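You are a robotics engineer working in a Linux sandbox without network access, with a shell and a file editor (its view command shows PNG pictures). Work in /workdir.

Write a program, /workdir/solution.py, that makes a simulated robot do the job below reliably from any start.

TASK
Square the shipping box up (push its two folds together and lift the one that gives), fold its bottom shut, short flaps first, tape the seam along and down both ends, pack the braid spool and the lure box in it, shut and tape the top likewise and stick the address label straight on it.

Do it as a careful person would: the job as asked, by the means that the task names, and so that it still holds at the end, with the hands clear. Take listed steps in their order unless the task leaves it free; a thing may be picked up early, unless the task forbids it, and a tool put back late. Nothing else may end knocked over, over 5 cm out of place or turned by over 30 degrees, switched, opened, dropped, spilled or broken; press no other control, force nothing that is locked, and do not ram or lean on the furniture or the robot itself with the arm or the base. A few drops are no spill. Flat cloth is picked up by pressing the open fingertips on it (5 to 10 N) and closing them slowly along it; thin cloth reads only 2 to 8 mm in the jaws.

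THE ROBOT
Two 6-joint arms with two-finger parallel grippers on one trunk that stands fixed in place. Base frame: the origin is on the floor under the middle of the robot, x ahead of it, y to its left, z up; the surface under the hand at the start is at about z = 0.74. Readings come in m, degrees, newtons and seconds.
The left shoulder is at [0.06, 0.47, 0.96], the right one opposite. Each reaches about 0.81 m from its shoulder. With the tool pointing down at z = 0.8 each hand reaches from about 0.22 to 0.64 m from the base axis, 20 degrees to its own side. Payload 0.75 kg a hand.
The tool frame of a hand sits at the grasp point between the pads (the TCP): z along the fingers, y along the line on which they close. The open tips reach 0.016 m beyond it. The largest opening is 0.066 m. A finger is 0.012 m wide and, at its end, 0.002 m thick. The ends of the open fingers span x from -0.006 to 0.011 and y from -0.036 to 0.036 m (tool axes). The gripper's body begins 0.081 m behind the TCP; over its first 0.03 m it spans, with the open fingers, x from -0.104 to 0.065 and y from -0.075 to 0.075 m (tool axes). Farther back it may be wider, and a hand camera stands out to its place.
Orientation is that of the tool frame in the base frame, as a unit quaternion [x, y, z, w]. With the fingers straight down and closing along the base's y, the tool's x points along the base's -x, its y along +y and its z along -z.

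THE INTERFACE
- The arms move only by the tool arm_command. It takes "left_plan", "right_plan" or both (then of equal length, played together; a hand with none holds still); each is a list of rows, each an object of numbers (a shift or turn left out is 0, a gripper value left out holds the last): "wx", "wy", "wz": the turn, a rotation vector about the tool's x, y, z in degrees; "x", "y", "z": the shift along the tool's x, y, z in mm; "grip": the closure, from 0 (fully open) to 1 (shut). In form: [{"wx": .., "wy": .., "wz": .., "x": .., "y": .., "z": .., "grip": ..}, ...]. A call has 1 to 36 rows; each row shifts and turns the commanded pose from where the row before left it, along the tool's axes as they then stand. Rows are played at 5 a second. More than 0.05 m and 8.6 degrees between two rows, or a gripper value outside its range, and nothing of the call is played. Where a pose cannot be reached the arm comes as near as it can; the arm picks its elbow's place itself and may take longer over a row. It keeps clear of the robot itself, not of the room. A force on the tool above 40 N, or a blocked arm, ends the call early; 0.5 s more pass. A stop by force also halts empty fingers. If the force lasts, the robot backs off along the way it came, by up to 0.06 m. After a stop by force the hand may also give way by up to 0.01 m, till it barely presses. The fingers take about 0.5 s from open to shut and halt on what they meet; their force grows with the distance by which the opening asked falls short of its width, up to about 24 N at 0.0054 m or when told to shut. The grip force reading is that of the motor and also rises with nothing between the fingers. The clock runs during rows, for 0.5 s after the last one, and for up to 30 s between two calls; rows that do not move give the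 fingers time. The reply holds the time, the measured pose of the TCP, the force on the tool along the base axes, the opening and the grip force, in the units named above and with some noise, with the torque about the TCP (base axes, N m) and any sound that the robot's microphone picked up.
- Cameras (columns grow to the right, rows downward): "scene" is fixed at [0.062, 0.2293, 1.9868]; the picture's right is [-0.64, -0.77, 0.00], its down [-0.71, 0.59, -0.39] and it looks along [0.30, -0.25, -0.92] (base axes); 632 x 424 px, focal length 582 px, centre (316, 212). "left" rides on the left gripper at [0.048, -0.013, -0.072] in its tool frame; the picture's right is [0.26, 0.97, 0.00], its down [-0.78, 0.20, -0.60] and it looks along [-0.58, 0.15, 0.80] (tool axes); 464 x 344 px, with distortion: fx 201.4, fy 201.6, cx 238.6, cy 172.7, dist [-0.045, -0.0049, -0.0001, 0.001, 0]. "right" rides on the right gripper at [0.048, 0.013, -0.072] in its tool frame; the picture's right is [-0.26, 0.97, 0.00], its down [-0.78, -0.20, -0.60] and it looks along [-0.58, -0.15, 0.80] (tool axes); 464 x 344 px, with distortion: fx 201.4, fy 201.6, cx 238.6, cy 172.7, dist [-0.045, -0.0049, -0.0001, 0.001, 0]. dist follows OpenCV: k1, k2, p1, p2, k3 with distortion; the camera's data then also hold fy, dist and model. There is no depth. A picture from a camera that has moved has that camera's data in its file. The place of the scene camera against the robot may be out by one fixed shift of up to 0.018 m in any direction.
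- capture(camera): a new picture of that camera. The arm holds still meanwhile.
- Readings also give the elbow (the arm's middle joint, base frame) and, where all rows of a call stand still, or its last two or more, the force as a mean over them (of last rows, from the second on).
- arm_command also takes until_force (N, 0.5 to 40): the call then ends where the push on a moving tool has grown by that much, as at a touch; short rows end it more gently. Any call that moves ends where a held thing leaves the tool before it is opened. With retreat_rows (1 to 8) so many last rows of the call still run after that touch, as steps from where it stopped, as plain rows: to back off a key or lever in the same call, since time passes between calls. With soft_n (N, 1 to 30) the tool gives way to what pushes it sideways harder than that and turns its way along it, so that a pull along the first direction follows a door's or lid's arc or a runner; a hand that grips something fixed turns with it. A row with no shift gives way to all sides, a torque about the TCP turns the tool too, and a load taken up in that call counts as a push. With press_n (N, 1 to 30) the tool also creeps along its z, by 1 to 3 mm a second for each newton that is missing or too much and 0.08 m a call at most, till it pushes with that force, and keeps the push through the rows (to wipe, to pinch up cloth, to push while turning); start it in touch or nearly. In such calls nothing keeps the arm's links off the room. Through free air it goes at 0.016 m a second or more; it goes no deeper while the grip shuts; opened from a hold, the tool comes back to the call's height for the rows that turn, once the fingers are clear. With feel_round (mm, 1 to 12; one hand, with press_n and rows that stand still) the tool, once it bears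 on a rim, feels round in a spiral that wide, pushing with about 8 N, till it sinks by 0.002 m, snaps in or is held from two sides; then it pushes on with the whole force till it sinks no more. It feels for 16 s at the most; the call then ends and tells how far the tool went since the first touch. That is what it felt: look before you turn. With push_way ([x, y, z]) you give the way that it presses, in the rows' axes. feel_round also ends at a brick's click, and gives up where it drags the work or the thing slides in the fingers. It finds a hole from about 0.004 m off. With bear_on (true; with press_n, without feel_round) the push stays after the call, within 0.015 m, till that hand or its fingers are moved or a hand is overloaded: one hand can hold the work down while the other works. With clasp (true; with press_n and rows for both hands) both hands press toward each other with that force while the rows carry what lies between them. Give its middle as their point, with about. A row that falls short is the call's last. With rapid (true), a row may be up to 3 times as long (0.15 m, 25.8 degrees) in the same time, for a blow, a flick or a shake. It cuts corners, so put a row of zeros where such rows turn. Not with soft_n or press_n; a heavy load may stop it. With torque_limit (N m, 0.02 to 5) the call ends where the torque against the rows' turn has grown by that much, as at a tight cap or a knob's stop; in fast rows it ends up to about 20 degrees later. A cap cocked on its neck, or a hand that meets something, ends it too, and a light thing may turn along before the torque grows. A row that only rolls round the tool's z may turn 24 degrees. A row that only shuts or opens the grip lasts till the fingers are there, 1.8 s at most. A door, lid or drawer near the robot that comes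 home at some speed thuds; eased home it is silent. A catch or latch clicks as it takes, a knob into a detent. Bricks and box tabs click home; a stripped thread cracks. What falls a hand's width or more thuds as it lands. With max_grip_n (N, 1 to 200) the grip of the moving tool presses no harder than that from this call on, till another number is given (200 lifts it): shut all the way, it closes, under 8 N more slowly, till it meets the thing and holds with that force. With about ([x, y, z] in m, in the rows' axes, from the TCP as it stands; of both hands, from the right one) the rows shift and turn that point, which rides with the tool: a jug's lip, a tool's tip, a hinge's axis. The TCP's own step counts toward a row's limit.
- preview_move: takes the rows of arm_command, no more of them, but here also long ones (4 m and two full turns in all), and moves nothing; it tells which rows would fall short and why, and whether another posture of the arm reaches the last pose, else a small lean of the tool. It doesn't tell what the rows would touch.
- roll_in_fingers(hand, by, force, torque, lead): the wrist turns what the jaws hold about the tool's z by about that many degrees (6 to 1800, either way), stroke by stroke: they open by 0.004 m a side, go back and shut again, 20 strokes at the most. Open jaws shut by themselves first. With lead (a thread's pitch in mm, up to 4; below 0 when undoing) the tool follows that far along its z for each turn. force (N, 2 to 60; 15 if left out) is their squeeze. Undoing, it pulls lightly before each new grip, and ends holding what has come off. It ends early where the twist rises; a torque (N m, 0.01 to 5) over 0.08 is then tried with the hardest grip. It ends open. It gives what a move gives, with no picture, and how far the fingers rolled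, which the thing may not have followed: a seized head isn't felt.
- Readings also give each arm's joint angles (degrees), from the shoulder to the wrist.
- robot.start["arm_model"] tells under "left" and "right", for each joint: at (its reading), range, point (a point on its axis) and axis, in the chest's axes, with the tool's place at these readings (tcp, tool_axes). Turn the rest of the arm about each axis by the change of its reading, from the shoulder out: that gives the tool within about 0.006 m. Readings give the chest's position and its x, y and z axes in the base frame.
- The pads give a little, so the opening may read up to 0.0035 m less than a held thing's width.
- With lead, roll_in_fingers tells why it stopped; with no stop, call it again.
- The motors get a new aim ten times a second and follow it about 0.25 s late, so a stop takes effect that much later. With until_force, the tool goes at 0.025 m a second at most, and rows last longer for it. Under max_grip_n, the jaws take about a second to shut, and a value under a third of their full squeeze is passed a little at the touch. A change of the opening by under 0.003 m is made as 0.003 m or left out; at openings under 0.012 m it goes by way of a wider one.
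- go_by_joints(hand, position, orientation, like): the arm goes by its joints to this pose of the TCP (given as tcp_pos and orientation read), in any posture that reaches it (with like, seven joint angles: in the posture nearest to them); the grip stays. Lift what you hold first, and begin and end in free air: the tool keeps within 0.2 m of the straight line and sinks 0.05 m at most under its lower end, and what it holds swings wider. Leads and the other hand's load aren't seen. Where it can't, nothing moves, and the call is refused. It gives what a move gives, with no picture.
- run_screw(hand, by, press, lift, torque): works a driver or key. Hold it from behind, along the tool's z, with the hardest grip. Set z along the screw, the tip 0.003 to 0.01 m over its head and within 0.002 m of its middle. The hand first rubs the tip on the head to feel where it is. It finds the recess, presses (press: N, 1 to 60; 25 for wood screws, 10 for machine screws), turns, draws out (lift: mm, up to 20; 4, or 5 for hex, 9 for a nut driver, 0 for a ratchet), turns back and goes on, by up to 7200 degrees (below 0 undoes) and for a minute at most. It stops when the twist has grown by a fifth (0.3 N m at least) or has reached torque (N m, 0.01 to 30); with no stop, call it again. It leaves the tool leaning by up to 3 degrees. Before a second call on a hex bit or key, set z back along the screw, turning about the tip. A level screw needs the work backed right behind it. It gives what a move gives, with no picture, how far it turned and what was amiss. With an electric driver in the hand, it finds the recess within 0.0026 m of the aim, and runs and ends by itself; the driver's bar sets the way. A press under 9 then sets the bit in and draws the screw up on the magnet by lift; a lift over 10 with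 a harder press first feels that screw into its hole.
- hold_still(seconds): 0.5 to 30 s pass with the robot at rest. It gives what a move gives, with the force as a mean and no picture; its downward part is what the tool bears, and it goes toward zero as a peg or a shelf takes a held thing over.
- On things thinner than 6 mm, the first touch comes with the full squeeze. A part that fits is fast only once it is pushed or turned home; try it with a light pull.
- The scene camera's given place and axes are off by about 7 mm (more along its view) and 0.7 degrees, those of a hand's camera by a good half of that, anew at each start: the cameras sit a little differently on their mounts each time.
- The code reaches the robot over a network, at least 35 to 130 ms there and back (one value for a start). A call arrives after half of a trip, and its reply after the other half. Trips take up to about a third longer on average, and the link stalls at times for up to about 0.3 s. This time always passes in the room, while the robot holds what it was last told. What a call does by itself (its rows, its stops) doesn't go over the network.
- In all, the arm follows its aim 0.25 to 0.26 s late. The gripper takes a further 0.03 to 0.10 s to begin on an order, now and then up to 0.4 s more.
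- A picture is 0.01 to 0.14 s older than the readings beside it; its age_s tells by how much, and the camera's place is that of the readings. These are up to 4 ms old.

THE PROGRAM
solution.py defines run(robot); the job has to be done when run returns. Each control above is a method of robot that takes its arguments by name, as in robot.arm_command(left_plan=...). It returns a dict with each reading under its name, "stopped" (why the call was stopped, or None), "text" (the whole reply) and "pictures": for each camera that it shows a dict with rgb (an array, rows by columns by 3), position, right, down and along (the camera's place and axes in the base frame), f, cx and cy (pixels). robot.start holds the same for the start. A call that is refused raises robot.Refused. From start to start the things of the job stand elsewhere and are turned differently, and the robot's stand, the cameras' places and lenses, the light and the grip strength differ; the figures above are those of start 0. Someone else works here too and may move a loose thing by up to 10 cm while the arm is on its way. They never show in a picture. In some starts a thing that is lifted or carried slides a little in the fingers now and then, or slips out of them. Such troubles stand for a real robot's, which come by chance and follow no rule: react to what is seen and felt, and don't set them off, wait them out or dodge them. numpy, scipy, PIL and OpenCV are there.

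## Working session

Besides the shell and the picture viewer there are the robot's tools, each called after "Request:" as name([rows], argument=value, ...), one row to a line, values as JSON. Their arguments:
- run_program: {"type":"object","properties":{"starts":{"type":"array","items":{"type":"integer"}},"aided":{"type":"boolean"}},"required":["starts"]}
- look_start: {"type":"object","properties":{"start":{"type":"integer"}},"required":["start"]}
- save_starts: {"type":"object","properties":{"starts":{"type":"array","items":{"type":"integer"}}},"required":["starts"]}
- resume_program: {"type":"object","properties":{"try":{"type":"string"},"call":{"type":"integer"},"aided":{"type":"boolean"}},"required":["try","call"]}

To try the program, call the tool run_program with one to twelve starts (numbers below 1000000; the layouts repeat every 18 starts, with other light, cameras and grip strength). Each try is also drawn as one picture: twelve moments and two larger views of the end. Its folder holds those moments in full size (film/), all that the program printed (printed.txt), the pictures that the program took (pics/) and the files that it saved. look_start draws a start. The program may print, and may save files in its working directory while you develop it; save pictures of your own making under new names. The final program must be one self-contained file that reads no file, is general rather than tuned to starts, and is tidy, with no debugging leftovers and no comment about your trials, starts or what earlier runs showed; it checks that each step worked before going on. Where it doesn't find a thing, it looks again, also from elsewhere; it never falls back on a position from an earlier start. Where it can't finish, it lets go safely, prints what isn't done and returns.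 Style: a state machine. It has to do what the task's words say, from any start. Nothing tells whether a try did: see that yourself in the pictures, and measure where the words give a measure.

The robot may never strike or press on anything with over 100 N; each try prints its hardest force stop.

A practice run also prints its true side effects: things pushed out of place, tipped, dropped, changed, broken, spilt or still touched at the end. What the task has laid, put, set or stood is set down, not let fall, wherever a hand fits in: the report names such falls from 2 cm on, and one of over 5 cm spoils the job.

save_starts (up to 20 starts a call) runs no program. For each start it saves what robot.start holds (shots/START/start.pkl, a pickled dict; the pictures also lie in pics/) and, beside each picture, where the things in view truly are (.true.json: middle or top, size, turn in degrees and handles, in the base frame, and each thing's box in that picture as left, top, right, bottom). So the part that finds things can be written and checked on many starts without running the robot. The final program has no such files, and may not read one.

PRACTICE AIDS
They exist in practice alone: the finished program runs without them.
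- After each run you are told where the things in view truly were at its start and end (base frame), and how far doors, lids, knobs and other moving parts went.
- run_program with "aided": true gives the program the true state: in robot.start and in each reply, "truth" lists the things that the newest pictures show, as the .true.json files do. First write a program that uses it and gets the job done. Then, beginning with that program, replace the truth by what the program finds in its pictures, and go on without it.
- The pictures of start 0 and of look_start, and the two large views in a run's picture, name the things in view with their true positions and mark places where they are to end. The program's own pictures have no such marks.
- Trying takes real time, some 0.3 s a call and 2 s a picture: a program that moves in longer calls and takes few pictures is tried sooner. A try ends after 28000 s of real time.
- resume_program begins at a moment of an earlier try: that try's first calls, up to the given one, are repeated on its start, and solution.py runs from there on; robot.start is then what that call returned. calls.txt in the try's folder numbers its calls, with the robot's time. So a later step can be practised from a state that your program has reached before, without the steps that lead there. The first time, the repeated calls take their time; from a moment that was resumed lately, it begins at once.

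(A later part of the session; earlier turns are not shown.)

```bash
cd /workdir; sed -n 1,420p src/d_job.py
```

```text
# ----------------------------------------------------------------------------------- the job

# The joint angles from which each hand's camera looks at the flat box for the calibration.
SURVEY = {'left': ((-61, -2, 123, -14, 19, 8), (-63, 18, 97, 18, 23, 107), (-82, 41, 57, 41, 61, 147),
                   (-37, 37, 58, -25, 66, 123), (-45, 39, 54, -35, 84, -4), (-31, 38, 67, -56, 75, -26),
                   (-44, 1, 127, -110, 19, -94), (-82, 39, 60, 30, 63, -91)),
          'right': ((67, -28, 148, -53, 51, -31), (57, -9, 125, -35, 44, -105), (77, 38, 63, -51, 105, -92),
                    (83, 35, 64, -30, 89, 142), (17, 34, 69, 35, 91, 86), (-14, -26, 150, 66, 48, 133),
                    (37, -43, 149, 18, 36, 53), (9, -26, 147, 55, 54, -2))}
FLAT_Z, BOTTOM_UP_Z, TOP_UP_Z = 0.747, 0.876, 0.793
PACK_PLACE = V(0.36, -0.09, TOP_UP_Z)
LABEL_ASIDE = 0.041
SEAM = ((0.07, 0), (0.04, 10), (0, 18), (-0.04, 24), (-0.08, 30), (-0.112, 42))  # the roller's stops, with the tilt
MOST_VISITS = 10
OWN_FLAP = {'left': FRONT, 'right': BACK}

STEPS = ('square the box up', 'fold the bottom shut', 'tape the bottom', 'pack the box',
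         'fold the top shut', 'tape the top', 'stick the label on')

# Where the job goes on once the hands are free again after trouble in a state, if not in that state itself.
AFTER_TROUBLE = {
    'place_blank': 'find_box', 'push_folds': 'check_open', 'lift_fold': 'check_open', 'check_open': 'find_box',
    'pinch_flap': 'check_open', 'lift_blank': 'find_box',
    'take_front_flap': 'find_box', 'open_box': 'find_box', 'check_square': 'find_box', 'turn_over': 'find_box',
    'place_box': 'find_box', 'place_item': 'place_box', 'fold_short_flaps': 'shut_end', 'fold_long_flaps': 'shut_end',
    'hold_flaps': 'check_tape', 'fetch_gun': 'return_gun', 'start_tape': 'return_gun', 'finish_tape': 'return_gun',
    'right_gun': 'fetch_gun', 'put_item_back': 'place_box', 'make_room': 'pick_label', 'check_flaps': 'shut_end'}

# An item is gripped `offset` from its middle, and set down `along` the box with the hand at a `tilt` to the far wall.
Item = namedtuple('Item', 'thing width symmetry offset along tilt')
ITEMS = (Item(LURE, 0.045, 180, 0.03, 0.046, 8), Item(SPOOL, 0.056, 15, 0.003, -0.014, 0))
FALLEN = {LURE: [Item(LURE_ON_SIDE, 0.035, 180, 0.03, 0.046, 8)], SPOOL: []}


def spread(place=0.0, height=0.0, yaw=0.0, tilt=0.0, corner=0.0, flaps=0.0):
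    return np.r_[place, place, height, yaw, tilt, tilt, corner, np.broadcast_to(flaps, 4), np.zeros(4)]


def at_work(box):
    """The standing box at the place where its ends are shut."""
    return box.moved((0.39, -0.115, box.middle[2]), rot(Z, -35) @ STANDING)


class Job:
    """The state machine: each state does one step, checks it, and returns the next state."""

    def __init__(self, robot):
        self.body = Body(robot)
        self.eyes = Eyes(self.body)
        self.box, self.end = Box((0.42, -0.17, FLAT_Z), FLAT, 2), 0
        self.overbend, self.roller_force = 144, 7
        self.pictures = self.hanging = self.item = self.picked = None
        self.gun_home = self.upturned = self.held = self.seat = self.aside = self.level = None
        self.gun_astray, self.packed, self.slant = False, 0, 0.0
        self.bearing, self.way_back = (), []
        self.state, self.failed, self.done, self.visits = 'survey', None, 0, {}

    def run(self):
        while self.state:
            key = self.state, self.end + self.packed
            self.visits[key] = self.visits.get(key, 0) + 1
            self.state = self.step(self.state) if self.visits[key] <= MOST_VISITS else self.give_up()
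        undone = STEPS[self.done:] + ('put the tape gun back',) * self.gun_astray
        print('Not done: ' + ', '.join(undone) if undone else 'The box is packed, taped and labelled.')

    def step(self, state):
        try:
            return getattr(self, state)()
        except (Trouble, self.body.robot.Refused) as trouble:
            print(f'Trouble in {state}: {trouble}')
            if state != 'recover':
                self.failed = state
            return 'recover'

    def tries(self, state=None):
        return self.visits.get((state or self.state, self.end + self.packed), 0)

    # ---- getting out of trouble

    def recover(self):
        """Sets down and lets go what the hands bear, and takes them up into free air."""
        body = self.body
        with contextlib.suppress(Blocked):
            self.set_down()
        body.relax(*HANDS)
        for hand in HANDS:
            astride = self.failed == 'pinch_flap' and hand == 'right'
            if astride or (self.pinches_card(hand) and self.failed != 'lay_label'):
                self.release_flaps(hand)
            elif hand in self.bearing:
                body.move(rows=8, grip={hand: 0}, max_grip_n=200, **{hand: backed(body.want(hand), 0.005)})
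        self.bearing = ()
        low = [hand for hand in HANDS if steps_between(body.want(hand), PARK[hand], 0.05, 20) > 1]
        for back in (0.03, 0) if low else ():
            lift = np.clip(1.14 - min(body.want(hand)[0][2] for hand in low), 0, 0.12)
            clear = {hand: shifted(backed(body.want(hand), back), lift * Z) for hand in low}
            with contextlib.suppress(Blocked):
                body.move(0.015, **{hand: within_reach(hand, pose) for hand, pose in clear.items()})
                break
        for hand in HANDS:
            try:
                body.reset(hand)
            except body.robot.Refused:
                body.reset(hand, PARK[hand])
        return AFTER_TROUBLE.get(self.failed, self.failed)

    def set_down(self):
        body = self.body
        way_back, self.way_back = self.way_back, []
        if way_back and self.pinches_card('right'):
            self.park('left')
            body.play(right=way_back)
        while self.bearing and all(body.lag(hand)[2] < 0.007 and hand_points(body.want(hand))[:, 2].min() > 0.755
                                   for hand in self.bearing):
            body.shift(0.005, **dict.fromkeys(self.bearing, -0.01 * Z))

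    def give_up(self):
        self.failed = None
        self.step('recover')
        if self.holds_gun():
            self.step('return_gun')
        self.step('leave')

    def leave(self):
        self.park(*HANDS)

    def find_box(self):
        """Seeks the box in each posture that it can have now, and goes on from the one that it has."""
        if self.done < 3:
            flat = Box((0.42, -0.16, FLAT_Z), FLAT, 2)
            guesses = {'place_blank': flat, 'check_open': flat.opened(40),
                       'check_square': Box((0.40, -0.11, BOTTOM_UP_Z), rot(Z, -15) @ STANDING)}
        else:
            guesses = {'place_box': Box(PACK_PLACE, STANDING, flaps=[0] * 4 + [90] * 4)}
        self.overlook(V(*self.box.middle[:2], BOTTOM_UP_Z) + rot(Z, 120 * self.tries()) @ (0.02 * X))
        pictures, found = self.eyes.take('scene', *HANDS), {}
        for state, guess in guesses.items():
            start, _ = guess.shape().search(pictures, guess.values(), 0.2, 55)
            spreads = spread(0.02, yaw=5, corner=8 * (guess.corner > 2))
            x, share, _ = guess.shape().fit(pictures, start, spreads, (20, 12, 6, 3, 3))
            found[state] = share, guess.changed(x)
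        state = max(found, key=lambda state: found[state][0])
        if found[state][0] < 0.45:
            return 'find_box'
        self.box = found[state][1]
        self.park(*HANDS)
        return state

    # ---- looking

    def see_box(self, cameras, *guesses, search=True, scan=(), **spreads):
        """Fits the box to new pictures; where it isn't as any guess has it, seeks it round the best one.
        The flaps named in `scan` are tried at all angles that they can have by now."""
        pictures, spreads = self.eyes.take(*cameras), spread(**spreads)
        fits = {guess: guess.shape().fit(pictures, guess.values(), spreads, (20, 12, 6, 3, 3))
                for guess in guesses or [self.box]}
        guess, (x, share, _) = max(fits.items(), key=lambda pair: pair[1][1])
        shape = guess.shape()
        if share < 0.7 and search:
            start, _ = shape.search(pictures, guess.values(), 0.13, 40)
            elsewhere = shape.fit(pictures, start, spreads)
            if elsewhere[1] > max(share + 0.08, 0.4):
                x, share, _ = elsewhere
        for flap in scan:
            most = 90 if flap in (FAR, NEAR) or self.tries('fold_long_flaps') else 0
            options = [x] + [np.where(np.arange(15) == 7 + flap, angle, x) for angle in range(-50, most + 1, 10)]
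            x = max(options, key=lambda option: shape.evidence(pictures, option) + 3 * (option is x))
        if scan:
            x, share, _ = shape.fit(pictures, x, spreads, (8, 4, 3))
        if share < 0.4 and len(cameras) == 3:
            raise Trouble('the box is not seen')
        self.box, self.pictures = guess if share < 0.35 else guess.changed(x), pictures
        return self.box

    def take_past_box(self, *cameras):
        """Pictures of things that the box may hide in part."""
        pictures = self.eyes.take(*cameras)
        for picture in pictures:
            picture.screens = joined(picture.screens, self.box.panels())
        return pictures

    def confirmed(self, thing, pictures, pose):
        """The thing's pose in pictures from close by, or None if it is no longer where it was seen."""
        near, share = thing.refit(pictures, pose)
        return near if share * min(self.tries(), 2) > 0.45 and steps_between(pose, near, 0.016, 10) == 1 else None

    def gripped_as_seen(self, hand, thing, pose):
        """Whether the thing between the fingers still lay at its pose when they shut."""
        pictures = self.eyes.take(hand)
        fits = {by: thing.fit(pictures, shifted(pose, by * pose[1][:, 0]), (0.02, 0.01, 0.003, 5, 3, 3),
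                              (40, 24, 12, 6, 3, 3)) for by in (0, -0.05, 0.05)}
        (p, _), _ = fits[max(fits, key=lambda by: fits[by][1] - 3.4 * abs(by))]
        return abs((p - pose[0]) @ pictures[0].tool[1][:, 0]) < 0.012 + 0.002 * self.tries()

    def box_has_moved(self, *cameras):
        before = self.box
        return not self.see_box(['scene', *cameras], place=0.01, yaw=3).near(before, 0.012, 5)

    def overlook(self, middle):
        target = middle + 0.04 * Z
        left = look('left', target, facing(unit(V(-0.3, 1, 0)), 28), 0.36)
        right = look('right', target, facing(unit(V(-0.1, -1, 0)), 10), 0.38)
        self.body.swing(target[2] + 0.13, dict.fromkeys(HANDS, 0), left=within_reach('left', left), right=right)

    def inspect(self, scan=range(4)):
        """Looks at the standing box from three sides."""
        self.overlook(self.box.middle)
        flaps = [6 * (flap in scan) for flap in range(4)]
        return self.see_box(['scene', *HANDS], scan=scan, place=0.015, yaw=5, corner=4, flaps=flaps)

    def look_left(self):
        """Pictures of the table's left part, from another place at each try."""
        target = (V(0.42, 0.16, 0.76), V(0.36, 0.26, 0.76), V(0.40, 0.06, 0.76))[(self.tries() - 1) % 3]
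        self.body.swing(0.97, {'left': 0}, left=look('left', target, facing(unit(V(-0.5, 1, 0)), 8), 0.36, 18))
        return self.take_past_box('left', 'scene')

    def look_right(self):
        viewpoint = (V(0.5, -0.47, 1.03), V(0.47, -0.57, 1.03), V(0.47, -0.38, 1.03))[(self.tries() - 1) % 3]
        self.body.swing(0.95, {'right': 0}, right=(viewpoint, lean(-X, 8, rot(Z, -165) @ DOWN)))
        return self.take_past_box('right', 'scene')

    def park(self, *hands):
        self.body.swing(**{hand: PARK[hand] for hand in hands})

    # ---- squaring up

    def survey(self):
        body, eyes = self.body, self.eyes
        for hand in HANDS:
            body.reset(hand, PARK[hand])
        body.grip(left=0, right=0)
        pictures = eyes.take('scene')
        for hand in HANDS:
            for joints in SURVEY[hand]:
                body.swing(0.92, **{hand: fk(hand, joints)[:2]})
                pictures += eyes.take(hand)
            self.park(hand)
        pictures += eyes.take('scene')
        shape, values = self.box.shape(), self.box.values()
        found = [shape.search([picture], values, 0.18, 35) for picture in (pictures[0], pictures[-1])]
        if min(contrast for _, contrast in found) < 0.4:
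            found = [shape.search(pictures, values, 0.18, 35)] * 2
        first, last = (self.box.changed(x) for x, _ in found)
        if not first.near(last, 0.02, 8):
            return 'survey'
        self.box, share = eyes.calibrate(pictures, last)
        for hand in HANDS:
            body.reset(hand, PARK[hand])
        return 'place_blank' if share > 0.75 else 'survey'

    def place_blank(self):
        """Slides the flat box to where the hands have room at both its folds."""
        body = self.body
        solids = obstacles(self.look_left(), LURE, SPOOL, LABEL) + obstacles(self.look_right(), GUN)
        box = self.see_box(['scene', *HANDS], place=0.02, yaw=4)
        goal = push_place(box, joined(TRUNK, *solids), 0.008 + 0.004 * self.tries())
        if box.near(goal, 0.007, 3):
            return 'push_folds'
        aside = np.clip(-0.185 - min(box.middle[1], goal.middle[1]), 0, 0.06)

        def holds(z):
            return {hand: blank_hold(hand, box, aside, z) for hand in HANDS}
        body.swing(0.85, dict.fromkeys(HANDS, 1), **holds(0.12))
        if self.box_has_moved(*HANDS):
            return 'place_blank'
        body.move(**holds(0.02))
        for hand in HANDS:
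            body.press(hand, -5 * Z)
        body.move(0.004, **holds(0.005))
        way = box.way_to(goal, 0.006, 1.5) + [goal] * 3
        body.track(**{hand: [blank_hold(hand, on_way, aside, 0.005) for on_way in way] for hand in HANDS})
        body.relax(*HANDS)
        body.shift(0.015, **dict.fromkeys(HANDS, 0.1 * Z))
        box = self.see_box(['scene', *HANDS], goal, place=0.02, yaw=4)
        return 'push_folds' if box.near(goal, 0.012, 6) else 'place_blank'

    def push_folds(self):
        """Sets the fingertips down beside both folds, and pushes those together."""
        body = self.body

        def hands(up):
            return {hand: fold_push(hand, self.box, 0.006, up) for hand in HANDS}
        body.swing(self.box.middle[2] + 0.1, dict.fromkeys(HANDS, 0), **hands(0.11))
        if self.box_has_moved(*HANDS):
            return 'check_open'
        body.move(**hands(0.07))
        body.settle(*HANDS)
        for up in (0.05, 0.03, 0.012):
            body.move(0.008, **hands(up))
            if max(np.linalg.norm(body.lag(hand)) for hand in HANDS) > 0.008:
                body.move(**hands(0.11))
                return 'check_open'
        body.move(0.003, **hands(-0.001))
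        return 'lift_fold'

    def squeeze(self, force, across):
        self.body.press('left', -force * across)
        self.body.press('right', force * across)

    def lift_fold(self):
        """Lifts the right fold as it gives, while the left one slides toward it, till the box is square.
        Then it lets the box spring back as far as it will."""
        body, box = self.body, self.box
        up = 0 if box.corner > 2 else (0.0042, 0.005, 0.0034)[(self.tries() - 1) % 3] + body.lag('right')[2]
        reached, more = box.corner, 0.0

        def push(corner, force, out=0.0):
            """Gives how far the fingertips are apart, and how far the folds should be."""
            self.box = pushed_open(slid(box, reached), corner)
            apart = self.box.on_front(0, 0.12) - self.box.on_back(0, -0.12)
            self.squeeze(force, unit(apart))
            body.move(rows=8 if corner < 15 else 5, left=fold_push('left', self.box, out),
                      right=fold_push('right', self.box, out, up + 0.003 * sind(corner)))
            tips = [p + R @ TIP_EDGE for p, R in map(body.pose, HANDS)]
            return np.linalg.norm([tips[0] - tips[1], apart], axis=1)
        push(reached, 0, 0.005)
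        body.settle('right', within=0.0008)
        push(reached, 4)
        shut = push(reached, 9)
        follows = shut[0] > shut[1] - 0.02
        while follows and reached < 94:
            reached = min(reached + (4 if reached < 5 else 6), 94)
            gave, due = shut - push(reached, np.interp(reached, (30, 90), (10, 3)) + more)
            more = np.clip(more + 70 * (due - gave), -2, 2)
            follows = 0.5 * due - 0.0025 < gave < due + 0.03
        body.wait(5)
        rest = max(box.corner, reached - 45)
        for part in np.linspace(0, 1, 7)[1:]:
            push(reached + part * (rest - reached), 1.5 * (1 - part))
        push(max(box.corner, rest - 6), 0, 0.008)
        body.move(0.015, **{hand: shifted(backed(body.want(hand), 0.03), 0.06 * Z) for hand in HANDS})
        return 'check_open'

    def check_open(self):
        self.overlook(self.box.middle + 0.05 * Z)
        box = self.see_box(['scene', *HANDS], *map(self.box.opened, (2, 20, 35, 50)), place=0.015, yaw=4, corner=5)
        if box.corner < 7:
            self.box = box.opened(2)
            return 'place_blank'
        room = clearance(hand_points(astride_flap(box)), TRUNK)
        return 'pinch_flap' if box.corner > 26 and room > 0.009 else 'push_folds'

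    def pinch_flap(self):
        """Pinches the back flap, which now stands clear of the table."""
        body, astride = self.body, astride_flap(self.box)
        body.swing(0.93, right=backed(astride, 0.042))
        body.move(0.01, right=astride)
        body.move(rows=3, right=back_pinch(self.box, 35))
        body.grip(right=1)
        if self.pinches_card('right'):
            return 'lift_blank'
        self.release_flaps('right')
        return 'check_open'

    def pinches_card(self, hand):
        return 0.001 < self.body.opening(hand) < 0.0055

    def check_pinch(self, *hands):
        if not all(map(self.pinches_card, hands)):
            raise Trouble('a flap has slipped out of the fingers')

    def lift_blank(self):
        """Tips the box up on its far end and lets it hang from the right hand."""
        body, box = self.body, self.box
        body.swing(0.95, {'left': 0.1}, left=look('left', V(0.39, -0.04, 0.94), facing(Y, 20), 0.33))
        far, path = box.on_front(0.136, 0), []
        for angle in range(5, 61, 5):
            tilted = box.moved(box.middle, box.axes @ rot(Y, angle))
            tilted.middle += far + angle * V(-0.0014, 0.0008, 0.0006) - tilted.on_front(0.136, 0)
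            path.append(back_pinch(tilted, max(35 - angle, 0)))
        self.box = self.hanging = box.moved((0.40, -0.10, 0.925), STANDING, box.corner + 11)
        path += [back_pinch(on_way, 0) for on_way in tilted.way_to(self.hanging, 0.015, 4)]
        body.play(right=path)
        self.way_back = path[::-1]
        body.settle('right')
        return 'take_front_flap'

    def take_front_flap(self):
        """Pinches the front flap, leaning as far as keeps the two hands apart."""
        body = self.body
        body.wait(1)
        self.check_pinch('right')
        box = self.see_box(['scene', 'left'], self.hanging, search=False, place=0.01, height=0.01, yaw=4, tilt=6,
                           corner=5)
        viewpoint, pinch = body.want('left'), front_pinch(box, clear_splay(box))
        astride = front_pinch(box, 5)[0], pinch[1]
        body.swing(1.06, left=backed(astride, 0.055))
        body.move(0.01, left=astride)
        body.move(rows=4, grip={'left': 1}, left=pinch)
        body.grip(left=1)
        if self.pinches_card('left'):
            return 'open_box'
        self.release_flaps('left')
        body.swing(1.06, {'left': 0.1}, left=viewpoint)
        return 'take_front_flap'

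    def open_box(self):
        """Bends the corners past square, so that they stay square, and sets the box down."""
        box = self.box
        self.bearing, self.way_back = HANDS, []
        upright = box.moved((0.39, -0.12, 0.915), rot(Z, -20) @ STANDING, 90)
        bent = upright.moved(upright.middle, corner=self.overbend)
        self.pinch_along(box.way_to(upright, angle=2) + upright.way_to(bent, angle=2))
        self.body.wait(8)
        high, low = (upright.moved((0.39, -0.12, z), rot(Z, -6) @ STANDING) for z in (0.915, 0.89))
        down = at_work(upright.moved(BOTTOM_UP_Z * Z))
        self.pinch_along(bent.way_to(upright, angle=4) + upright.way_to(high) + high.way_to(low, 0.008)
                         + low.way_to(at_work(low)) + at_work(low).way_to(down, 0.004))
        self.release_flaps(*HANDS)
        self.box, self.bearing = down, ()
        return 'check_square'

    def pinch_along(self, boxes):
        self.check_pinch(*HANDS)
        self.body.play(left=[front_pinch(box, clear_splay(box)) for box in boxes],
                       right=[back_pinch(box, 12) for box in boxes])

    def take_flaps(self, *hands):
```

```bash
cd /workdir; sed -n 420,760p src/d_job.py
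```

```text
    def take_flaps(self, *hands):
        """Pinches the long flaps of the standing box, and tells whether the hands have them."""
        body = self.body
        pinches = {hand: flap_pinch(hand, self.box, -self.box.flaps[OWN_FLAP[hand]]) for hand in hands}
        body.swing(self.box.middle[2] + 0.16, dict.fromkeys(hands, 0.2),
                   **{hand: backed(pinches[hand], 0.055) for hand in hands})
        body.move(0.012, **pinches)
        body.grip(**dict.fromkeys(hands, 1))
        if all(map(self.pinches_card, hands)):
            return True
        self.release_flaps(*hands)
        return False

    def release_flaps(self, *hands):
        self.body.grip(**dict.fromkeys(hands, 0.4))
        self.body.move(0.02, **{hand: backed(self.body.want(hand), 0.055) for hand in hands})

    def move_box(self, goal, *hands):
        """Takes the open box by its long flaps to another place on the table."""
        box = self.box
        if self.take_flaps(*hands):
            up = [one.moved(one.middle + 0.004 * Z) for one in (box, goal)]
            way = box.way_to(up[0]) + up[0].way_to(up[1], 0.008) + up[1].way_to(goal)
            self.body.play(**{hand: [flap_pinch(hand, on_way, -box.flaps[OWN_FLAP[hand]]) for on_way in way]
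                              for hand in hands})
            self.release_flaps(*hands)
            self.box = goal

    def check_square(self):
        box = self.inspect([FRONT, BACK])
        if abs(box.corner - 90) < 8:
            self.done = 1
            return 'fold_short_flaps'
        self.overbend = 144 + 4 * self.tries() if box.corner < 90 else 44 - 4 * self.tries()
        return 'open_box' if self.take_flaps(*HANDS) else 'check_square'

    # ---- shutting an end

    def shut_end(self):
        box = self.inspect()
        short_folded = min(box.flaps[[FAR, NEAR]]) > 70 and box.near(at_work(box), 0.02, 7)
        return 'fold_long_flaps' if short_folded or box.flaps[FRONT] > 25 else 'fold_short_flaps'

    def fold_short_flaps(self):
        """Folds both short flaps in, past level, and holds them there till they have taken the bend."""
        body, box = self.body, self.box
        if not box.near(at_work(box), 0.02, 7):
            self.move_box(at_work(box), *HANDS)
            return 'shut_end'
        paths = {'left': short_sweep(box.rim(), -1), 'right': short_sweep(box.rim(), 1)}
        body.swing(box.middle[2] + 0.16, dict.fromkeys(HANDS, 1),
                   **{hand: shifted(path[0], 0.06 * Z) for hand, path in paths.items()})
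        if self.box_has_moved():
            return 'shut_end'
        body.move(0.015, **{hand: path[0] for hand, path in paths.items()})
        body.play(**paths)
        body.wait(15)
        body.play(**{hand: path[::-2][:12] + [shifted(path[10], 0.06 * Z)] for hand, path in paths.items()})
        self.box.flaps[[FAR, NEAR]] = 85
        box = self.inspect()
        return 'fold_long_flaps' if min(box.flaps[[FAR, NEAR]]) > 55 else 'fold_short_flaps'

    def fold_long_flaps(self):
        """Folds the front flap as the right hand holds the box, then the back one; the left hand keeps both down."""
        body, box = self.body, self.box
        rim, splay = box.rim(), -box.flaps[BACK]
        front = rim[1][:, 1]
        if splay < 12:
            body.swing(rim[0][2] + 0.11, {'right': 0.2}, right=back_brace(rim, 0.12, splay))
            body.move(0.008, right=back_brace(rim, 0.065, splay))
            body.move(0.012, grip={'right': 0.5}, right=back_brace(rim, -0.007))
        elif self.take_flaps('right'):
            body.move(0.004, right=flap_pinch('right', box, min(splay, 20)))
        else:
            self.inspect()
            return 'fold_long_flaps'
        start = shifted(long_push(rim, 1, min(box.flaps[FRONT], 0) - 10), 0.015 * front)
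        body.swing(rim[0][2] + 0.11, {'left': 1}, left=shifted(start, 0.05 * Z))
        body.move(0.015, left=start)
        body.move(0.01, left=long_push(rim, 1, 0))
        body.track(2, left=[long_push(rim, 1, fold) for fold in np.r_[np.linspace(5, 92, 18), 92, 92]])
        body.relax('left')
        body.move(rows=8, left=long_push(rim, 1, 90, -0.016))
        if splay < 12:
            body.move(0.015, right=back_brace(rim, 0.11))
        else:
            bend_upright = *range(16, -18, -4), *[-17] * 10, -12, -8, -4, 0
            body.play(right=[flap_pinch('right', box, angle) for angle in bend_upright])
            self.release_flaps('right')
        start = shifted(long_push(rim, -1, -10), -0.02 * front)
        body.move(right=shifted(start, 0.07 * Z), grip={'right': 1})
        body.move(0.02, right=start)
        body.track(right=[long_push(rim, -1, fold) for fold in np.linspace(-4, 93, 18)])
        body.relax('right')
        body.move(rows=5, right=long_push(rim, -1, 90, -0.004))
        body.shift(0.012, left=0.025 * front + 0.07 * Z)
        self.straddle_flaps(0.02)
        body.shift(right=0.05 * (Z - front))
        body.swing(rim[0][2] + 0.06, {'right': 0}, right=PARK['right'])
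        box.flaps[:4] = 90
        return 'check_flaps'

    def hold_flaps(self):
        self.park('right')
        self.straddle_flaps(0)
        self.box.flaps[:4] = 90
        return 'check_flaps'

    def check_flaps(self):
        """Both long flaps are down if the left fingertips lie at the rim's height on either side of the seam."""
        before = self.box
        m, S = self.see_box(['scene'], place=0.01, yaw=4).rim()
        if not self.box.near(before, 0.055, 18):
            raise Trouble('the box has slid away')
        p, R = self.body.pose('left')
        _, across, up = S.T @ (p + R @ TIP - m)
        if abs(across) < 0.024 and abs(up) < 0.016:
            self.done = 2 + 3 * self.end
            return 'fetch_gun'
        self.body.relax('left')
        self.body.shift(0.015, left=0.08 * Z)
        return 'hold_flaps'

    def straddle_flaps(self, across):
        """The open left hand comes down on both long flaps."""
        body, rim = self.body, self.box.rim()
        body.swing(rim[0][2] + 0.06, {'left': 0}, left=straddle(rim, across, 0.07))
        body.track(left=[straddle(rim, 0.9 * across * k, 0.05 * k) for k in np.linspace(1, 0, 11)])
        body.move(rows=3, left=straddle(rim, 0, -0.01))

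    # ---- taping

    def fetch_gun(self):
        """Takes the gun by its handle and raises that in a light grip, till the gun rests against the palm."""
        body = self.body
        body.relax('right')
        middle, shift, yaw = REGION[GUN]
        pictures = self.look_right()
        gun, share = GUN.find(pictures, middle, shift, yaw if self.tries() < 3 else 180)
        if share < 0.35:
            self.upturned = upturned_gun(*pictures)
            if self.upturned and self.gun_home and self.tries('right_gun') < 2:
                return 'right_gun'
            return 'check_tape' if self.gun_astray and self.tries() > 5 else 'fetch_gun'
        body.swing(0.84, right=backed(gun_grip(grippable(gun), 0), 0.09))
        near = self.confirmed(GUN, self.eyes.take('right'), gun)
        if not near:
            return 'fetch_gun'
        gun = grippable(near)
        self.gun_home = self.gun_home or gun
        self.held = self.seat = V(0.009, 0, -0.003), gun_tool(np.eye(3), 42).T
        body.move(right=backed(gun_grip(gun, 0), 0.05))
        body.settle('right')
        body.move(0.015, right=gun_grip(gun, 0))
        body.grip(10, right=1)
        if not (self.holds_gun() and self.gripped_as_seen('right', GUN, gun)):
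            body.grip(200, right=0)
            body.shift(right=0.1 * Z)
            return 'fetch_gun'
        body.press('right', 2 * Z)
        body.play(right=[gun_grip(gun, raised) for raised in range(3, 55, 3)])
        body.grip(200, right=1)
        body.press('right', 4 * Z)
        body.move(right=gun_aloft(gun))
        if not self.holds_gun():
            return 'fetch_gun'
        return 'return_gun' if self.gun_astray else 'start_tape'

    def right_gun(self):
        """Stands a gun that has fallen on its wrong side up on its nose, turns it round and lays it down again."""
        body, (p, G) = self.body, self.upturned
        start, goal = (p + 0.04 * G[:, 0], G), grippable((V(0.39, *self.gun_home[0][1:]), self.gun_home[1]))
        up = [gun_by_end(start, raised, 180) for raised in range(0, 91, 3)]
        down = [gun_by_end(goal, raised) for raised in range(90, -1, -3)]
        body.swing(0.9, {'right': 0.3}, right=backed(up[0], 0.1))
        body.move(0.015, right=up[0])
        body.grip(10, right=1)
        self.bearing = ('right',)
        body.press('right', 2 * Z)
        body.play(right=up + [backed(up[-1], 0.025)])
        body.swing(0.9, right=backed(down[0], 0.025))
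        body.play(right=chain(body.want('right'), down, 0.008))
        body.relax('right')
        body.grip(200, right=0.3)
        self.bearing = ()
        body.shift(right=0.1 * Z)
        return 'fetch_gun'

    def holds_gun(self):
        return 0.017 < self.body.opening('right') < 0.029

    def gun_pose(self, along, up, tilt, flex=0.0):
        """The hand's pose that puts the roller at a place over the seam's line, if the gun gives by `flex` degrees."""
        m, S = self.box.rim()
        R = gun_axes(S, tilt - flex) @ self.held[1].T
        return m + S @ V(along, self.aside, up) - gun_axes(S, tilt) @ ROLLER - R @ self.held[0], R

    def roll(self, along, up, tilt, push=(0, 0), flex=0.0, step=0.008):
        """Steers the roller to a place on the seam's line, pushing with so many newtons along that and upward."""
        m, S = self.box.rim()
        p, R = self.gun_pose(along, up, tilt, flex)
        grip, G = R @ self.held[0], R @ self.held[1]
        self.body.exert('right', (S @ V(push[0], 0, push[1]), grip + G @ ROLLER), (4 * Z, grip + G @ V(0.07, 0.01, 0)))
        self.body.move(step, 3, right=(p, R))
        p, R = self.body.pose('right')
        off = (p + R @ (self.held[0] + self.held[1] @ ROLLER) - m) @ S[:, 1]
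        self.aside = np.clip(self.aside - 0.6 * (off - 0.001), -0.015, 0.02)

    def see_roller(self, *cameras):
        """Where the roller is from the middle of the seam. Also renews how the gun sits in the hand;
        by the hand's own camera alone only where it has clearly slid."""
        pictures = self.eyes.take('right') + self.take_past_box(*cameras)
        p, R = pictures[0].tool
        spreads = (0.004, 0.001, 0.003, 5, 1, 6) if cameras else (0.002, 0.001, 0.0005, 5, 0.3, 2)
        (origin, G), _ = GUN.fit(pictures, (p + R @ self.held[0], R @ self.held[1]), spreads, (30, 16, 8, 4, 3))
        if not self.holds_gun():
            raise Trouble('the gun is not in the hand')
        held = R.T @ (origin - p), frame_y(R.T @ G[:, 2] * V(1, 0, 1), -Y)
        if cameras:
            self.seat = held
        slipped = np.linalg.norm(held[0] - self.seat[0]) > 0.006 or held[1][2, 0] < self.seat[1][2, 0] - 0.055
        self.held = held if slipped else self.seat
        m, S = self.box.rim()
        return S.T @ (origin + G @ ROLLER - m)

    def start_tape(self):
        """Sticks the tape on the far end, and rolls it up that and over the edge."""
        self.aside = 0.0
        self.body.swing(0.9, right=self.gun_pose(0.16, 0.035, 0))
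        self.see_roller('left')
        self.roll(0.165, -0.015, -10, step=0.015)
        self.see_roller('left')
        self.roll(0.155, -0.05, -15, step=0.015)
        self.brace(3)
        rips, more = self.body.rips, 0
        for up, tilt, laid in ((-0.048, -14, 0), (-0.042, -12, 1), (-0.022, -7, 2), (0, 0, 2)):
            for more in range(more, 5):
                self.roll(0.136, up, tilt, (-3.3 - 0.6 * more, 0), 6.5 + more)
                if self.body.rips >= rips + laid:
                    break
        wall, _, height = self.see_roller('left')
        self.box.middle += np.clip(wall - 0.129, -0.02, 0) * self.box.rim()[1][:, 0]
        while height < 0.008 and up < 0.05:
            up += np.clip(0.012 - height, 0.005, 0.015)
            self.roll(0.133, up, 2, (-1.5, 0), 3)
            height = self.see_roller('left')[2]
        self.brace(0)
        for along in (0.101, 0.088, 0.075):
            self.level, up = 0.014, up + 0.004
            self.roll(along, up, 0)
            self.bear_down(along - 0.004, 0)
            self.roll_on(0.07, 0)
            if self.see_roller('left')[0] < 0.098:
                return 'finish_tape'
        raise Trouble('the roller does not get over the edge')

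    def brace(self, force):
        """The left hand pushes along the seam, against the gun."""
        self.body.press('left', force * self.box.rim()[1][:, 0] - 2.3 * abs(force) * Z)
        self.body.move(rows=4, left=self.body.want('left'))

    def bear_down(self, along, tilt):
        self.roll(along, self.level, tilt, (0, -self.roller_force * cosd(tilt)))

    def roll_on(self, along, tilt):
        self.level += np.clip(self.body.lag('right')[2], -0.004, 0.004)
        self.bear_down(along, tilt)

    def roll_seam(self):
        """Rolls along the seam. Where no tape is heard to come off the roll, goes back and presses harder."""
        stop = 1
        while stop < len(SEAM):
            rips = self.body.rips
            self.roll_on(*SEAM[stop])
            silent = self.body.rips == rips
            if silent or stop in (2, 4):
                self.see_roller()
            if silent and self.roller_force < 12:
                stop = max(stop - 2, 0)
                along, tilt = SEAM[stop]
                self.roll(along, self.level + 0.002, tilt)
                self.roller_force += 2
                self.bear_down(along - 0.004, tilt)
            stop += 1

    def finish_tape(self):
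        """The left hand moves aside; the gun goes on along the seam and down the near end, and cuts the tape."""
        body = self.body
        rim = self.box.rim()
        body.relax('left')
        body.shift(0.012, left=rim[1] @ V(-0.01, 0, 0.05))
        body.move(left=side_hold(rim, 0.03))
        body.move(0.01, left=side_hold(rim, -0.008))
        self.see_box(['scene'], place=0.008, yaw=3)
        self.roll_seam()
        self.aside += 0.004
        self.roll(-0.124, self.level - 0.004, 52, (0, -3))
        self.roll(-0.135, -0.002, 60, (0, -2))
        rips, push = body.rips, 1.8
        self.roll(-0.136, -0.016, 66, (1.2, -1))
        self.brace(-2)
        for up, laid in ((-0.016, 1), (-0.026, 2), (-0.037, 2), (-0.047, 3), (-0.053, 3)):
            for push in np.arange(push, 4.01, 0.44):
                self.roll_near_end(up, push)
                if body.rips >= rips + laid:
                    break
        for along, up, tilt in ((-0.17, -0.045, 58), (-0.19, -0.005, 35), (-0.22, 0.065, 15)):
            self.roll(along, up, tilt)
        return 'return_gun'

    def roll_near_end(self, up, push):
        """Pushes the roller on the near end. Where that swings the gun aside in the fingers, lines it up anew."""
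        held = self.held
        self.roll(-0.139 + 0.003 * push, up, 68, (push, 0))
        self.see_roller()
        if self.held[1][2, 0] < held[1][2, 0] - 0.04:
            self.roll(-0.139, up, 68)
            self.roll(-0.139 + 0.003 * push, up, 68, (push, 0))
        else:
            self.held = held

    def return_gun(self):
        """Sets the gun's nose down where it lay, and lowers the handle in a light grip."""
        body, home = self.body, self.gun_home
        body.relax('left')
        body.shift(0.015, left=0.05 * Z)
        body.swing(self.box.middle[2] + 0.1, left=PARK['left'])
        if not self.holds_gun():
            return 'check_gun' if home else 'check_tape'
        body.press('right', 4 * Z)
        self.aside = -0.2
        if body.want('right')[0][0] < 0.3:
            body.move(right=self.gun_pose(-0.1, 0.06, 0))
        if body.want('right')[0][1] > -0.35:
            body.move(right=self.gun_pose(0.1, max(0.04, 0.95 - self.box.rim()[0][2]), 0))
        body.swing(0.9, right=gun_aloft(home))
        self.see_roller()
        tip = np.maximum(self.held[1].T @ (TIP - self.held[0]), (-1, -1, -0.02))
        raised = math.degrees(math.asin(self.held[1][2, 0]))
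        body.move(right=backed(gun_grip(home, raised, tip), 0.02))
        body.press('right', 2 * Z)
```

```bash
cd /workdir; dev/R 137 235 133 160
```

```text
#133 |l 386 15 992 e 3 1 5 w2.5 |r 397 -242 1006 e 0 3 8 w2.5 || 392 -111 877 y-35 c89 [-11 0 -12 0 1 -1 1 1]
#134 |l 385 15 992 e 2 0 5 w39.7 |r 396 -242 1006 e -1 3 8 w39.5 || 393 -112 876 y-36 c90 [-1 0 -5 0 1 -1 0 1]
#135 |l 387 30 1036 e -4 4 -4 w39.7 |r 390 -256 1054 e 0 -2 2 w39.5 LIMl -3
== check_square end 0
#136 |l 314 69 1102 e 2 0 -3 |r 353 -254 1176 e 0 0 2 LIMl -2
      seen 396 -112 876 y-37 c88 [1 0 -5 0 0 0 0 0]
== fold_short_flaps end 0
#140 |l 272 -22 1052 e 1 -1 0 w0.0 |r 506 -210 1051 e -3 0 5 w0.0 LIMr -4
      seen 401 -85 876 y-38 c88 [1 0 -5 0 0 0 0 0]
== shut_end end 0
#142 |l 325 98 1102 e 2 -1 -2 |r 364 -224 1176 e 0 0 2 LIMr -5
      seen 396 -112 876 y-36 c88 [-0 -0 -5 -2 0 0 0 0]
== fold_short_flaps end 0
#146 |l 272 -21 1052 e 2 0 1 w0.0 |r 507 -210 1050 e -2 0 5 w0.0 LIMr -4
      seen 401 -87 876 y-39 c88 [-0 -0 -5 -2 0 0 0 0]
== shut_end end 0
#148 |l 325 96 1103 e 2 -1 -2 |r 364 -226 1176 e 1 0 2 LIMr -5
      seen 396 -112 876 y-36 c88 [-0 -0 -5 -2 0 0 0 0]
== fold_short_flaps end 0
#152 |l 271 -22 1052 e 1 -1 0 w0.0 |r 506 -209 1049 e -2 1 3 w0.0 LIMr -4
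      seen 401 -87 876 y-39 c88 [-0 -0 -5 -2 0 0 0 0]
== shut_end end 0
#154 |l 324 96 1102 e 1 -1 -2 |r 363 -226 1176 e 0 0 2 LIMr -5
      seen 397 -112 876 y-36 c88 [-0 -0 -5 -2 0 0 0 0]
== fold_short_flaps end 0
#158 |l 272 -22 1050 e 1 -1 -2 w0.0 |r 507 -209 1050 e -2 1 5 w0.0 LIMr -4
      seen 401 -87 876 y-39 c88 [-0 -0 -5 -2 0 0 0 0]
== shut_end end 0
#160 |l 324 96 1102 e 1 -2 -2 |r 364 -225 1176 e 1 0 2 LIMr -5
```

```bash
cd /workdir; sed -n 760,1033p src/d_job.py
```

```text
        body.press('right', 2 * Z)
        body.move(0.006, right=gun_grip(home, raised, tip))
        body.grip(10, right=1)
        body.play(right=[gun_grip(home, angle, tip) for angle in np.linspace(raised, 0, 17)])
        body.relax('right')
        body.grip(200, right=0)
        body.shift(right=0.1 * Z)
        return 'check_gun'

    def check_gun(self):
        self.body.relax('right')
        self.body.swing(self.box.middle[2] + 0.12, {'right': 0}, right=backed(gun_grip(self.gun_home, 0), 0.1))
        gun, share = GUN.refit(self.eyes.take('right'), self.gun_home)
        self.gun_astray = bool(share < 0.5 or steps_between(self.gun_home, gun, 0.025, 14) > 1)
        return 'fetch_gun' if self.gun_astray and self.tries() < 4 else 'check_tape'

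    def check_tape(self):
        rim = self.box.rim()
        self.body.swing(rim[0][2] + 0.1, dict.fromkeys(HANDS, 0), **{hand: end_look(hand, rim) for hand in HANDS})
        box = self.see_box(['scene', *HANDS], scan=[FRONT, BACK], place=0.015, yaw=5, flaps=(4, 0, 4, 0))
        places = [(along, 0) for along in np.linspace(-0.1, 0.1, 6)]
        places += itertools.product((-0.122, 0.122), (0.014, 0.03, 0.047)[:3 if self.tries('finish_tape') < 3 else 2])
        if all([tape_shown(self.pictures, box.rim(), *place) for place in places]):
            box.flaps[:4], self.done = 90, 3 + 3 * self.end
            return 'pick_label' if self.end else 'turn_over'
        return 'hold_flaps'

    # ---- packing

    def turn_over(self):
        """Clasps the box between the two hands, lifts it, turns it over and sets it down on its bottom."""
        body, box = self.body, self.box
        start, high, end = box.middle - 0.019 * Z, V(0.38, -0.04, 0.99), PACK_PLACE + 0.019 * Z
        low = V(max(start[0], 0.38), *start[1:])
        keys = np.array([(*start, box.yaw(), 0, 36, min(32 + 300 * (low - start)[0], 42)), (*low, -15, 0, 34, 4),
                         (*low + 0.02 * Z, -15, 0, 30, 0), (*low + 0.09 * Z, -12, 0, 10, 0),
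                         (*high, 0, 0, 0, 0), (*high, 0, -90, 0, 0), (*high, 0, -180, 0, 0),
                         (*end + V(0, -0.025, 0.085), 0, -180, 0, 0), (*end + V(0, -0.025, 0.025), 0, -180, -30, 0),
                         (*end + 0.012 * Z, 0, -180, -36, -3), (*end - 0.004 * Z, 0, -180, -38, -8)])

        def hands(key, gap=0.0, up=0.0):
            return {hand: shifted(clasp(hand, key, gap), up * Z) for hand in HANDS}
        body.swing(1.0, dict.fromkeys(HANDS, 0), **hands(keys[0], 0.03, 0.09))
        if self.box_has_moved():
            return 'turn_over'
        body.move(**hands(keys[0], 0.025))
        body.move(0.006, **hands(keys[0]))
        for first, last in zip([keys[0], *keys], keys):
            self.squeeze(6, rot(Z, last[3]) @ Y)
            path = [hands(key) for key in np.linspace(first, last, 11)[1:]]
            body.play(**{hand: [poses[hand] for poses in path] for hand in HANDS})
            self.bearing = HANDS
            if (body.lag('right') - body.lag('left')) @ rot(Z, last[3]) @ Y > 0.035:
                self.bearing = ()
                raise Trouble('the box is not between the hands')
        self.bearing = ()
        body.relax(*HANDS)
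        body.move(rows=8, **hands(keys[-1]))
        body.move(0.008, **hands(keys[-1], 0.015, 0.005))
        body.move(**hands(keys[-1], 0.04, 0.15))
        self.box, self.end = Box(PACK_PLACE, STANDING, 180 - box.corner, [0] * 4 + [90] * 4), 1
        return 'place_box'

    def place_box(self):
        box = self.inspect()
        bottom_up = Box((*box.middle[:2], BOTTOM_UP_Z), box.axes, box.corner, [90] * 4 + [0] * 4)
        tape_on_top = all(tape_shown(self.pictures, bottom_up.rim(), along, 0) for along in (-0.06, -0.02, 0.02, 0.06))
        self.end = 0 if tape_on_top and not self.packed else 1
        if not self.end:
            self.box = bottom_up
            return 'turn_over'
        goal = box.moved(PACK_PLACE, STANDING)
        if box.near(goal, 0.014, 8):
            self.park('right')
            return 'pick_item'
        self.move_box(goal, *HANDS)
        return 'place_box'

    def find_item(self, pictures, *near):
        """Seeks the next item in its region, or `near` a place within a distance.
        Once the hand has held one, it is also sought as it may lie after a fall."""
        upright = ITEMS[self.packed]
        *region, yaw = REGION[upright.thing]
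        found = [(item, *item.thing.find(pictures, *(near or region), yaw))
                 for item in [upright] + FALLEN[upright.thing] * bool(self.item)]
        return max(found, key=lambda one: one[2])

    def pick_item(self):
        body = self.body
        body.relax('left')
        pictures = self.look_left()
        item, place, share = self.find_item(pictures)
        if share < (0.48 if self.tries() < 4 else 0.33):
            return 'look_inside' if self.tries() > 2 else 'pick_item'
        others = [later.thing for later in ITEMS[self.packed + 1:]]
        solids = joined(self.box.panels(), TRUNK, *obstacles(pictures, LABEL, *others))
        manner = roomiest(item, place, solids, 5 + 5 * self.tries())
        grip = item_grip(place, item.offset, *manner)
        out = way_out(*BULK[ITEMS[self.packed].thing], place, grip, solids)
        body.swing(0.95, left=shifted(grip, 0.2 * Z))
        body.move(left=shifted(grip, 0.075 * Z))
        body.settle('left')
        near = self.confirmed(item.thing, self.take_past_box('left'), place)
        if not near:
            body.shift(left=0.125 * Z)
            return 'pick_item'
        self.item, self.picked = item, item_grip(near, item.offset, *manner)
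        body.move(left=shifted(self.picked, 0.045 * Z))
        body.settle('left')
        body.move(0.01, left=self.picked)
        if body.lag('left')[2] < 0.014:
            body.grip(12, left=1)
        if not (self.holds(item) and self.gripped_as_seen('left', item.thing, near)):
            body.grip(left=0)
        elif out.any():
            self.picked = shifted(self.picked, out)
            body.move(0.008, 3, left=shifted(self.picked, 0.01 * Z))
        body.press('left', Z)
        body.shift(0.02, left=0.22 * Z)
        return 'place_item' if self.holds(item) else 'place_box'

    def holds(self, item):
        return item.width - 0.014 < self.body.opening('left') < 0.06

    def place_item(self):
        body, item = self.body, self.item

        def over(z, leaning=25, across=-0.03):
            S = self.box.rim()[1]
            R = lean(-S[:, 0], item.tilt, facing(S[:, 1], leaning))
            return within_reach('left', at(self.box.middle + S @ V(item.along, across, z - TOP_UP_Z), R))
        self.bearing = ('left',)
        body.swing(0.96, left=over(0.975, 32, 0.06))
        if not self.see_box(['scene', 'left'], place=0.01, yaw=3).near(Box(PACK_PLACE, STANDING), 0.03, 15):
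            return 'put_item_back'
        body.move(left=over(0.97, 35))
        body.move(0.015, left=over(0.9, 28))
        for z in *np.linspace(0.87, 0.764, 5), 0.764:
            body.track(left=line(body.want('left'), over(z), 2))
            if body.lag('left')[2] > 0.022:
                break
        body.relax('left')
        held, down = self.holds(item), body.lag('left')[2] < 0.014
        if down:
            body.grip(200, left=1 - min(item.width + 0.011, 0.066) / 0.066)
        body.move(0.015, left=over(0.88))
        body.move(left=over(0.97, 30, 0))
        self.bearing = ()
        if not held:
            return 'look_inside'
        return self.next_item() if down else 'put_item_back'

    def put_item_back(self):
        body = self.body
        body.swing(0.96, left=shifted(self.picked, 0.22 * Z))
        body.move(0.015, left=self.picked)
        body.relax('left')
        body.grip(200, left=0)
        self.bearing = ()
        body.shift(left=0.22 * Z)
        return 'place_box'

    def next_item(self):
        self.packed += 1
        if self.packed < len(ITEMS):
            return 'pick_item'
        self.done = 4
        return 'shut_end'

    def look_inside(self):
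        """Looks whether an item that has left the hand lies in the box."""
        floor = V(*self.box.middle[:2], TABLE + 0.007)
        self.body.swing(0.97, dict.fromkeys(HANDS, 0), left=PARK['left'],
                        right=look('right', floor, facing(-Y, 0), 0.32, 30))
        pictures = self.take_past_box('right', 'scene')
        self.park('right')
        _, (p, _), share = self.find_item(pictures, floor, 0.09)
        inside = (np.abs((p - floor) @ self.box.rim()[1]) < V(0.11, 0.075, 1)).all()
        return self.next_item() if share > 0.5 and inside else 'pick_item'

    # ---- labelling

    def pick_label(self):
        """Pinches the end of the label that stands out of the feeder, and draws the label off."""
        body = self.body
        self.park('right')
        label, share = LABEL.find(self.look_left(), *REGION[LABEL])
        if share < 0.5:
            return 'pick_label'

        def pinch(x, z):
            return label_pinch(label[0] + label[1] @ V(x - 0.057, 0, z), label[1][:, 0], 16, self.slant)
        self.slant = max(-10, heading(label[0] - SHOULDER['left']) + 18 - heading(label[1][:, 0]))
        room = min(clearance(hand_points(pinch(x, 0)), self.box.panels()) for x in (-0.035, -0.01, 0.014))
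        if room < 0.02 and self.tries() < 3:
            return 'make_room'
        body.swing(0.9, {'left': 0.4}, left=pinch(-0.05, 0.07))
        label = self.confirmed(LABEL, self.eyes.take('left', 'scene'), label)
        if not label:
            return 'pick_label'
        body.move(left=pinch(-0.03, 0.008))
        body.settle('left')
        body.move(0.008, left=pinch(0.014, -0.001))
        body.grip(200, left=1)
        for x, z in ((-0.006, 0.007), (-0.026, 0.017), (-0.036, 0.06), (-0.036, 0.14)):
            body.move(0.01, left=pinch(x, z))
        return 'lay_label'

    def make_room(self):
        """Pushes the shut box away from the feeder."""
        body, rim = self.body, self.box.rim()
        body.swing(0.88, left=nudge(rim, 0.11, 0.04))
        body.move(0.015, left=nudge(rim, 0.105, -0.025))
        body.move(0.005, left=nudge(rim, 0.045, -0.025))
        body.move(0.015, left=nudge(rim, 0.08, 0.05))
        self.park('left')
        self.see_box(['scene'], self.box.moved(self.box.middle - 0.04 * rim[1][:, 1]), place=0.02, yaw=8)
        return 'pick_label'

    def lay_label(self):
        """Lines the label up with the seam and lays it beside that; the right hand pins it as the left lets go."""
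        body = self.body
        m, S = rim = self.box.rim()
        aside, turned = LABEL_ASIDE, 0.0

        def over(along, up):
            return label_pinch(m + S @ V(along, aside, up), rot(Z, turned) @ S[:, 0], 20, self.slant)
        body.swing(m[2] + 0.1, {'right': 0}, left=over(-0.04, 0.11), right=label_look(rim))
        m, S = rim = self.see_box(['scene', 'right'], place=0.01, yaw=3).rim()
        for _ in range(2):
            body.move(0.01, left=over(-0.025, 0.072))
            body.settle('left')
            hanging = rot(Z, turned) @ S @ rot(Y, 35)
            guess = m + S @ V(-0.025, aside, 0.072) + 0.043 * hanging[:, 0], hanging
            (p, R), share = LABEL.fit(self.eyes.take('right', 'scene'), guess, (0.006, 0.006, 0.003, 6, 4, 6),
                                      (16, 8, 4, 3))
            if share < 0.3:
                return 'pick_label'
            askew = heading(S.T @ R[:, 0])
            turned -= askew
            aside -= (p - m) @ S[:, 1] - 0.035 * sind(askew) - LABEL_ASIDE
        for along, up in ((-0.025, 0.07), (-0.028, 0.05), (-0.035, 0.03), (-0.04, 0.015), (-0.042, 0.008)):
            body.move(0.006, left=over(along, up))
        body.swing(m[2] + 0.06, {'right': 1}, right=dab(m + S @ V(0.03, LABEL_ASIDE, 0.05), S))
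        body.move(0.008, right=dab(m + S @ V(0.03, LABEL_ASIDE, -0.005), S))
        body.grip(left=0.8)
        body.move(0.005, left=over(-0.08, 0.012))
        body.move(left=over(-0.11, 0.07))
        return 'press_label'

    def see_label(self):
        """Where the label lies on the box, and whether it is straight and wholly on the top."""
        body, rim = self.body, self.box.rim()
        body.shift(0.015, right=0.04 * Z)
        body.swing(rim[0][2] + 0.06, dict.fromkeys(HANDS, 0), left=PARK['left'], right=label_look(rim))
        m, S = self.see_box(['scene', 'right'], place=0.01, yaw=3).rim()
        (p, R), share = LABEL.refit(self.pictures, (m + S @ V(0, LABEL_ASIDE, 0.002), S))
        return p, share > 0.5 and abs(heading(S.T @ R[:, 0])) < 5 and abs((p - m) @ S[:, 1]) < 0.05

    def press_label(self):
        body = self.body
        middle, _ = self.see_label()
        S = self.box.rim()[1]
        body.swing(middle[2] + 0.06, {'right': 1}, right=dab(middle + 0.03 * Z, S))
        for along, across in itertools.product((0, 0.042, -0.042), (0, 0.024, -0.024)):
            above, below = (dab(middle + S @ V(along, across, up), S) for up in (0.012, -0.009))
            body.play(right=[above] * 2 + line(above, below, 3) + [below] * 3 + line(below, above, 2) + [above])
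        if self.see_label()[1]:
            self.done = len(STEPS)
        return 'leave'


def run(robot):
    Job(robot).run()
```

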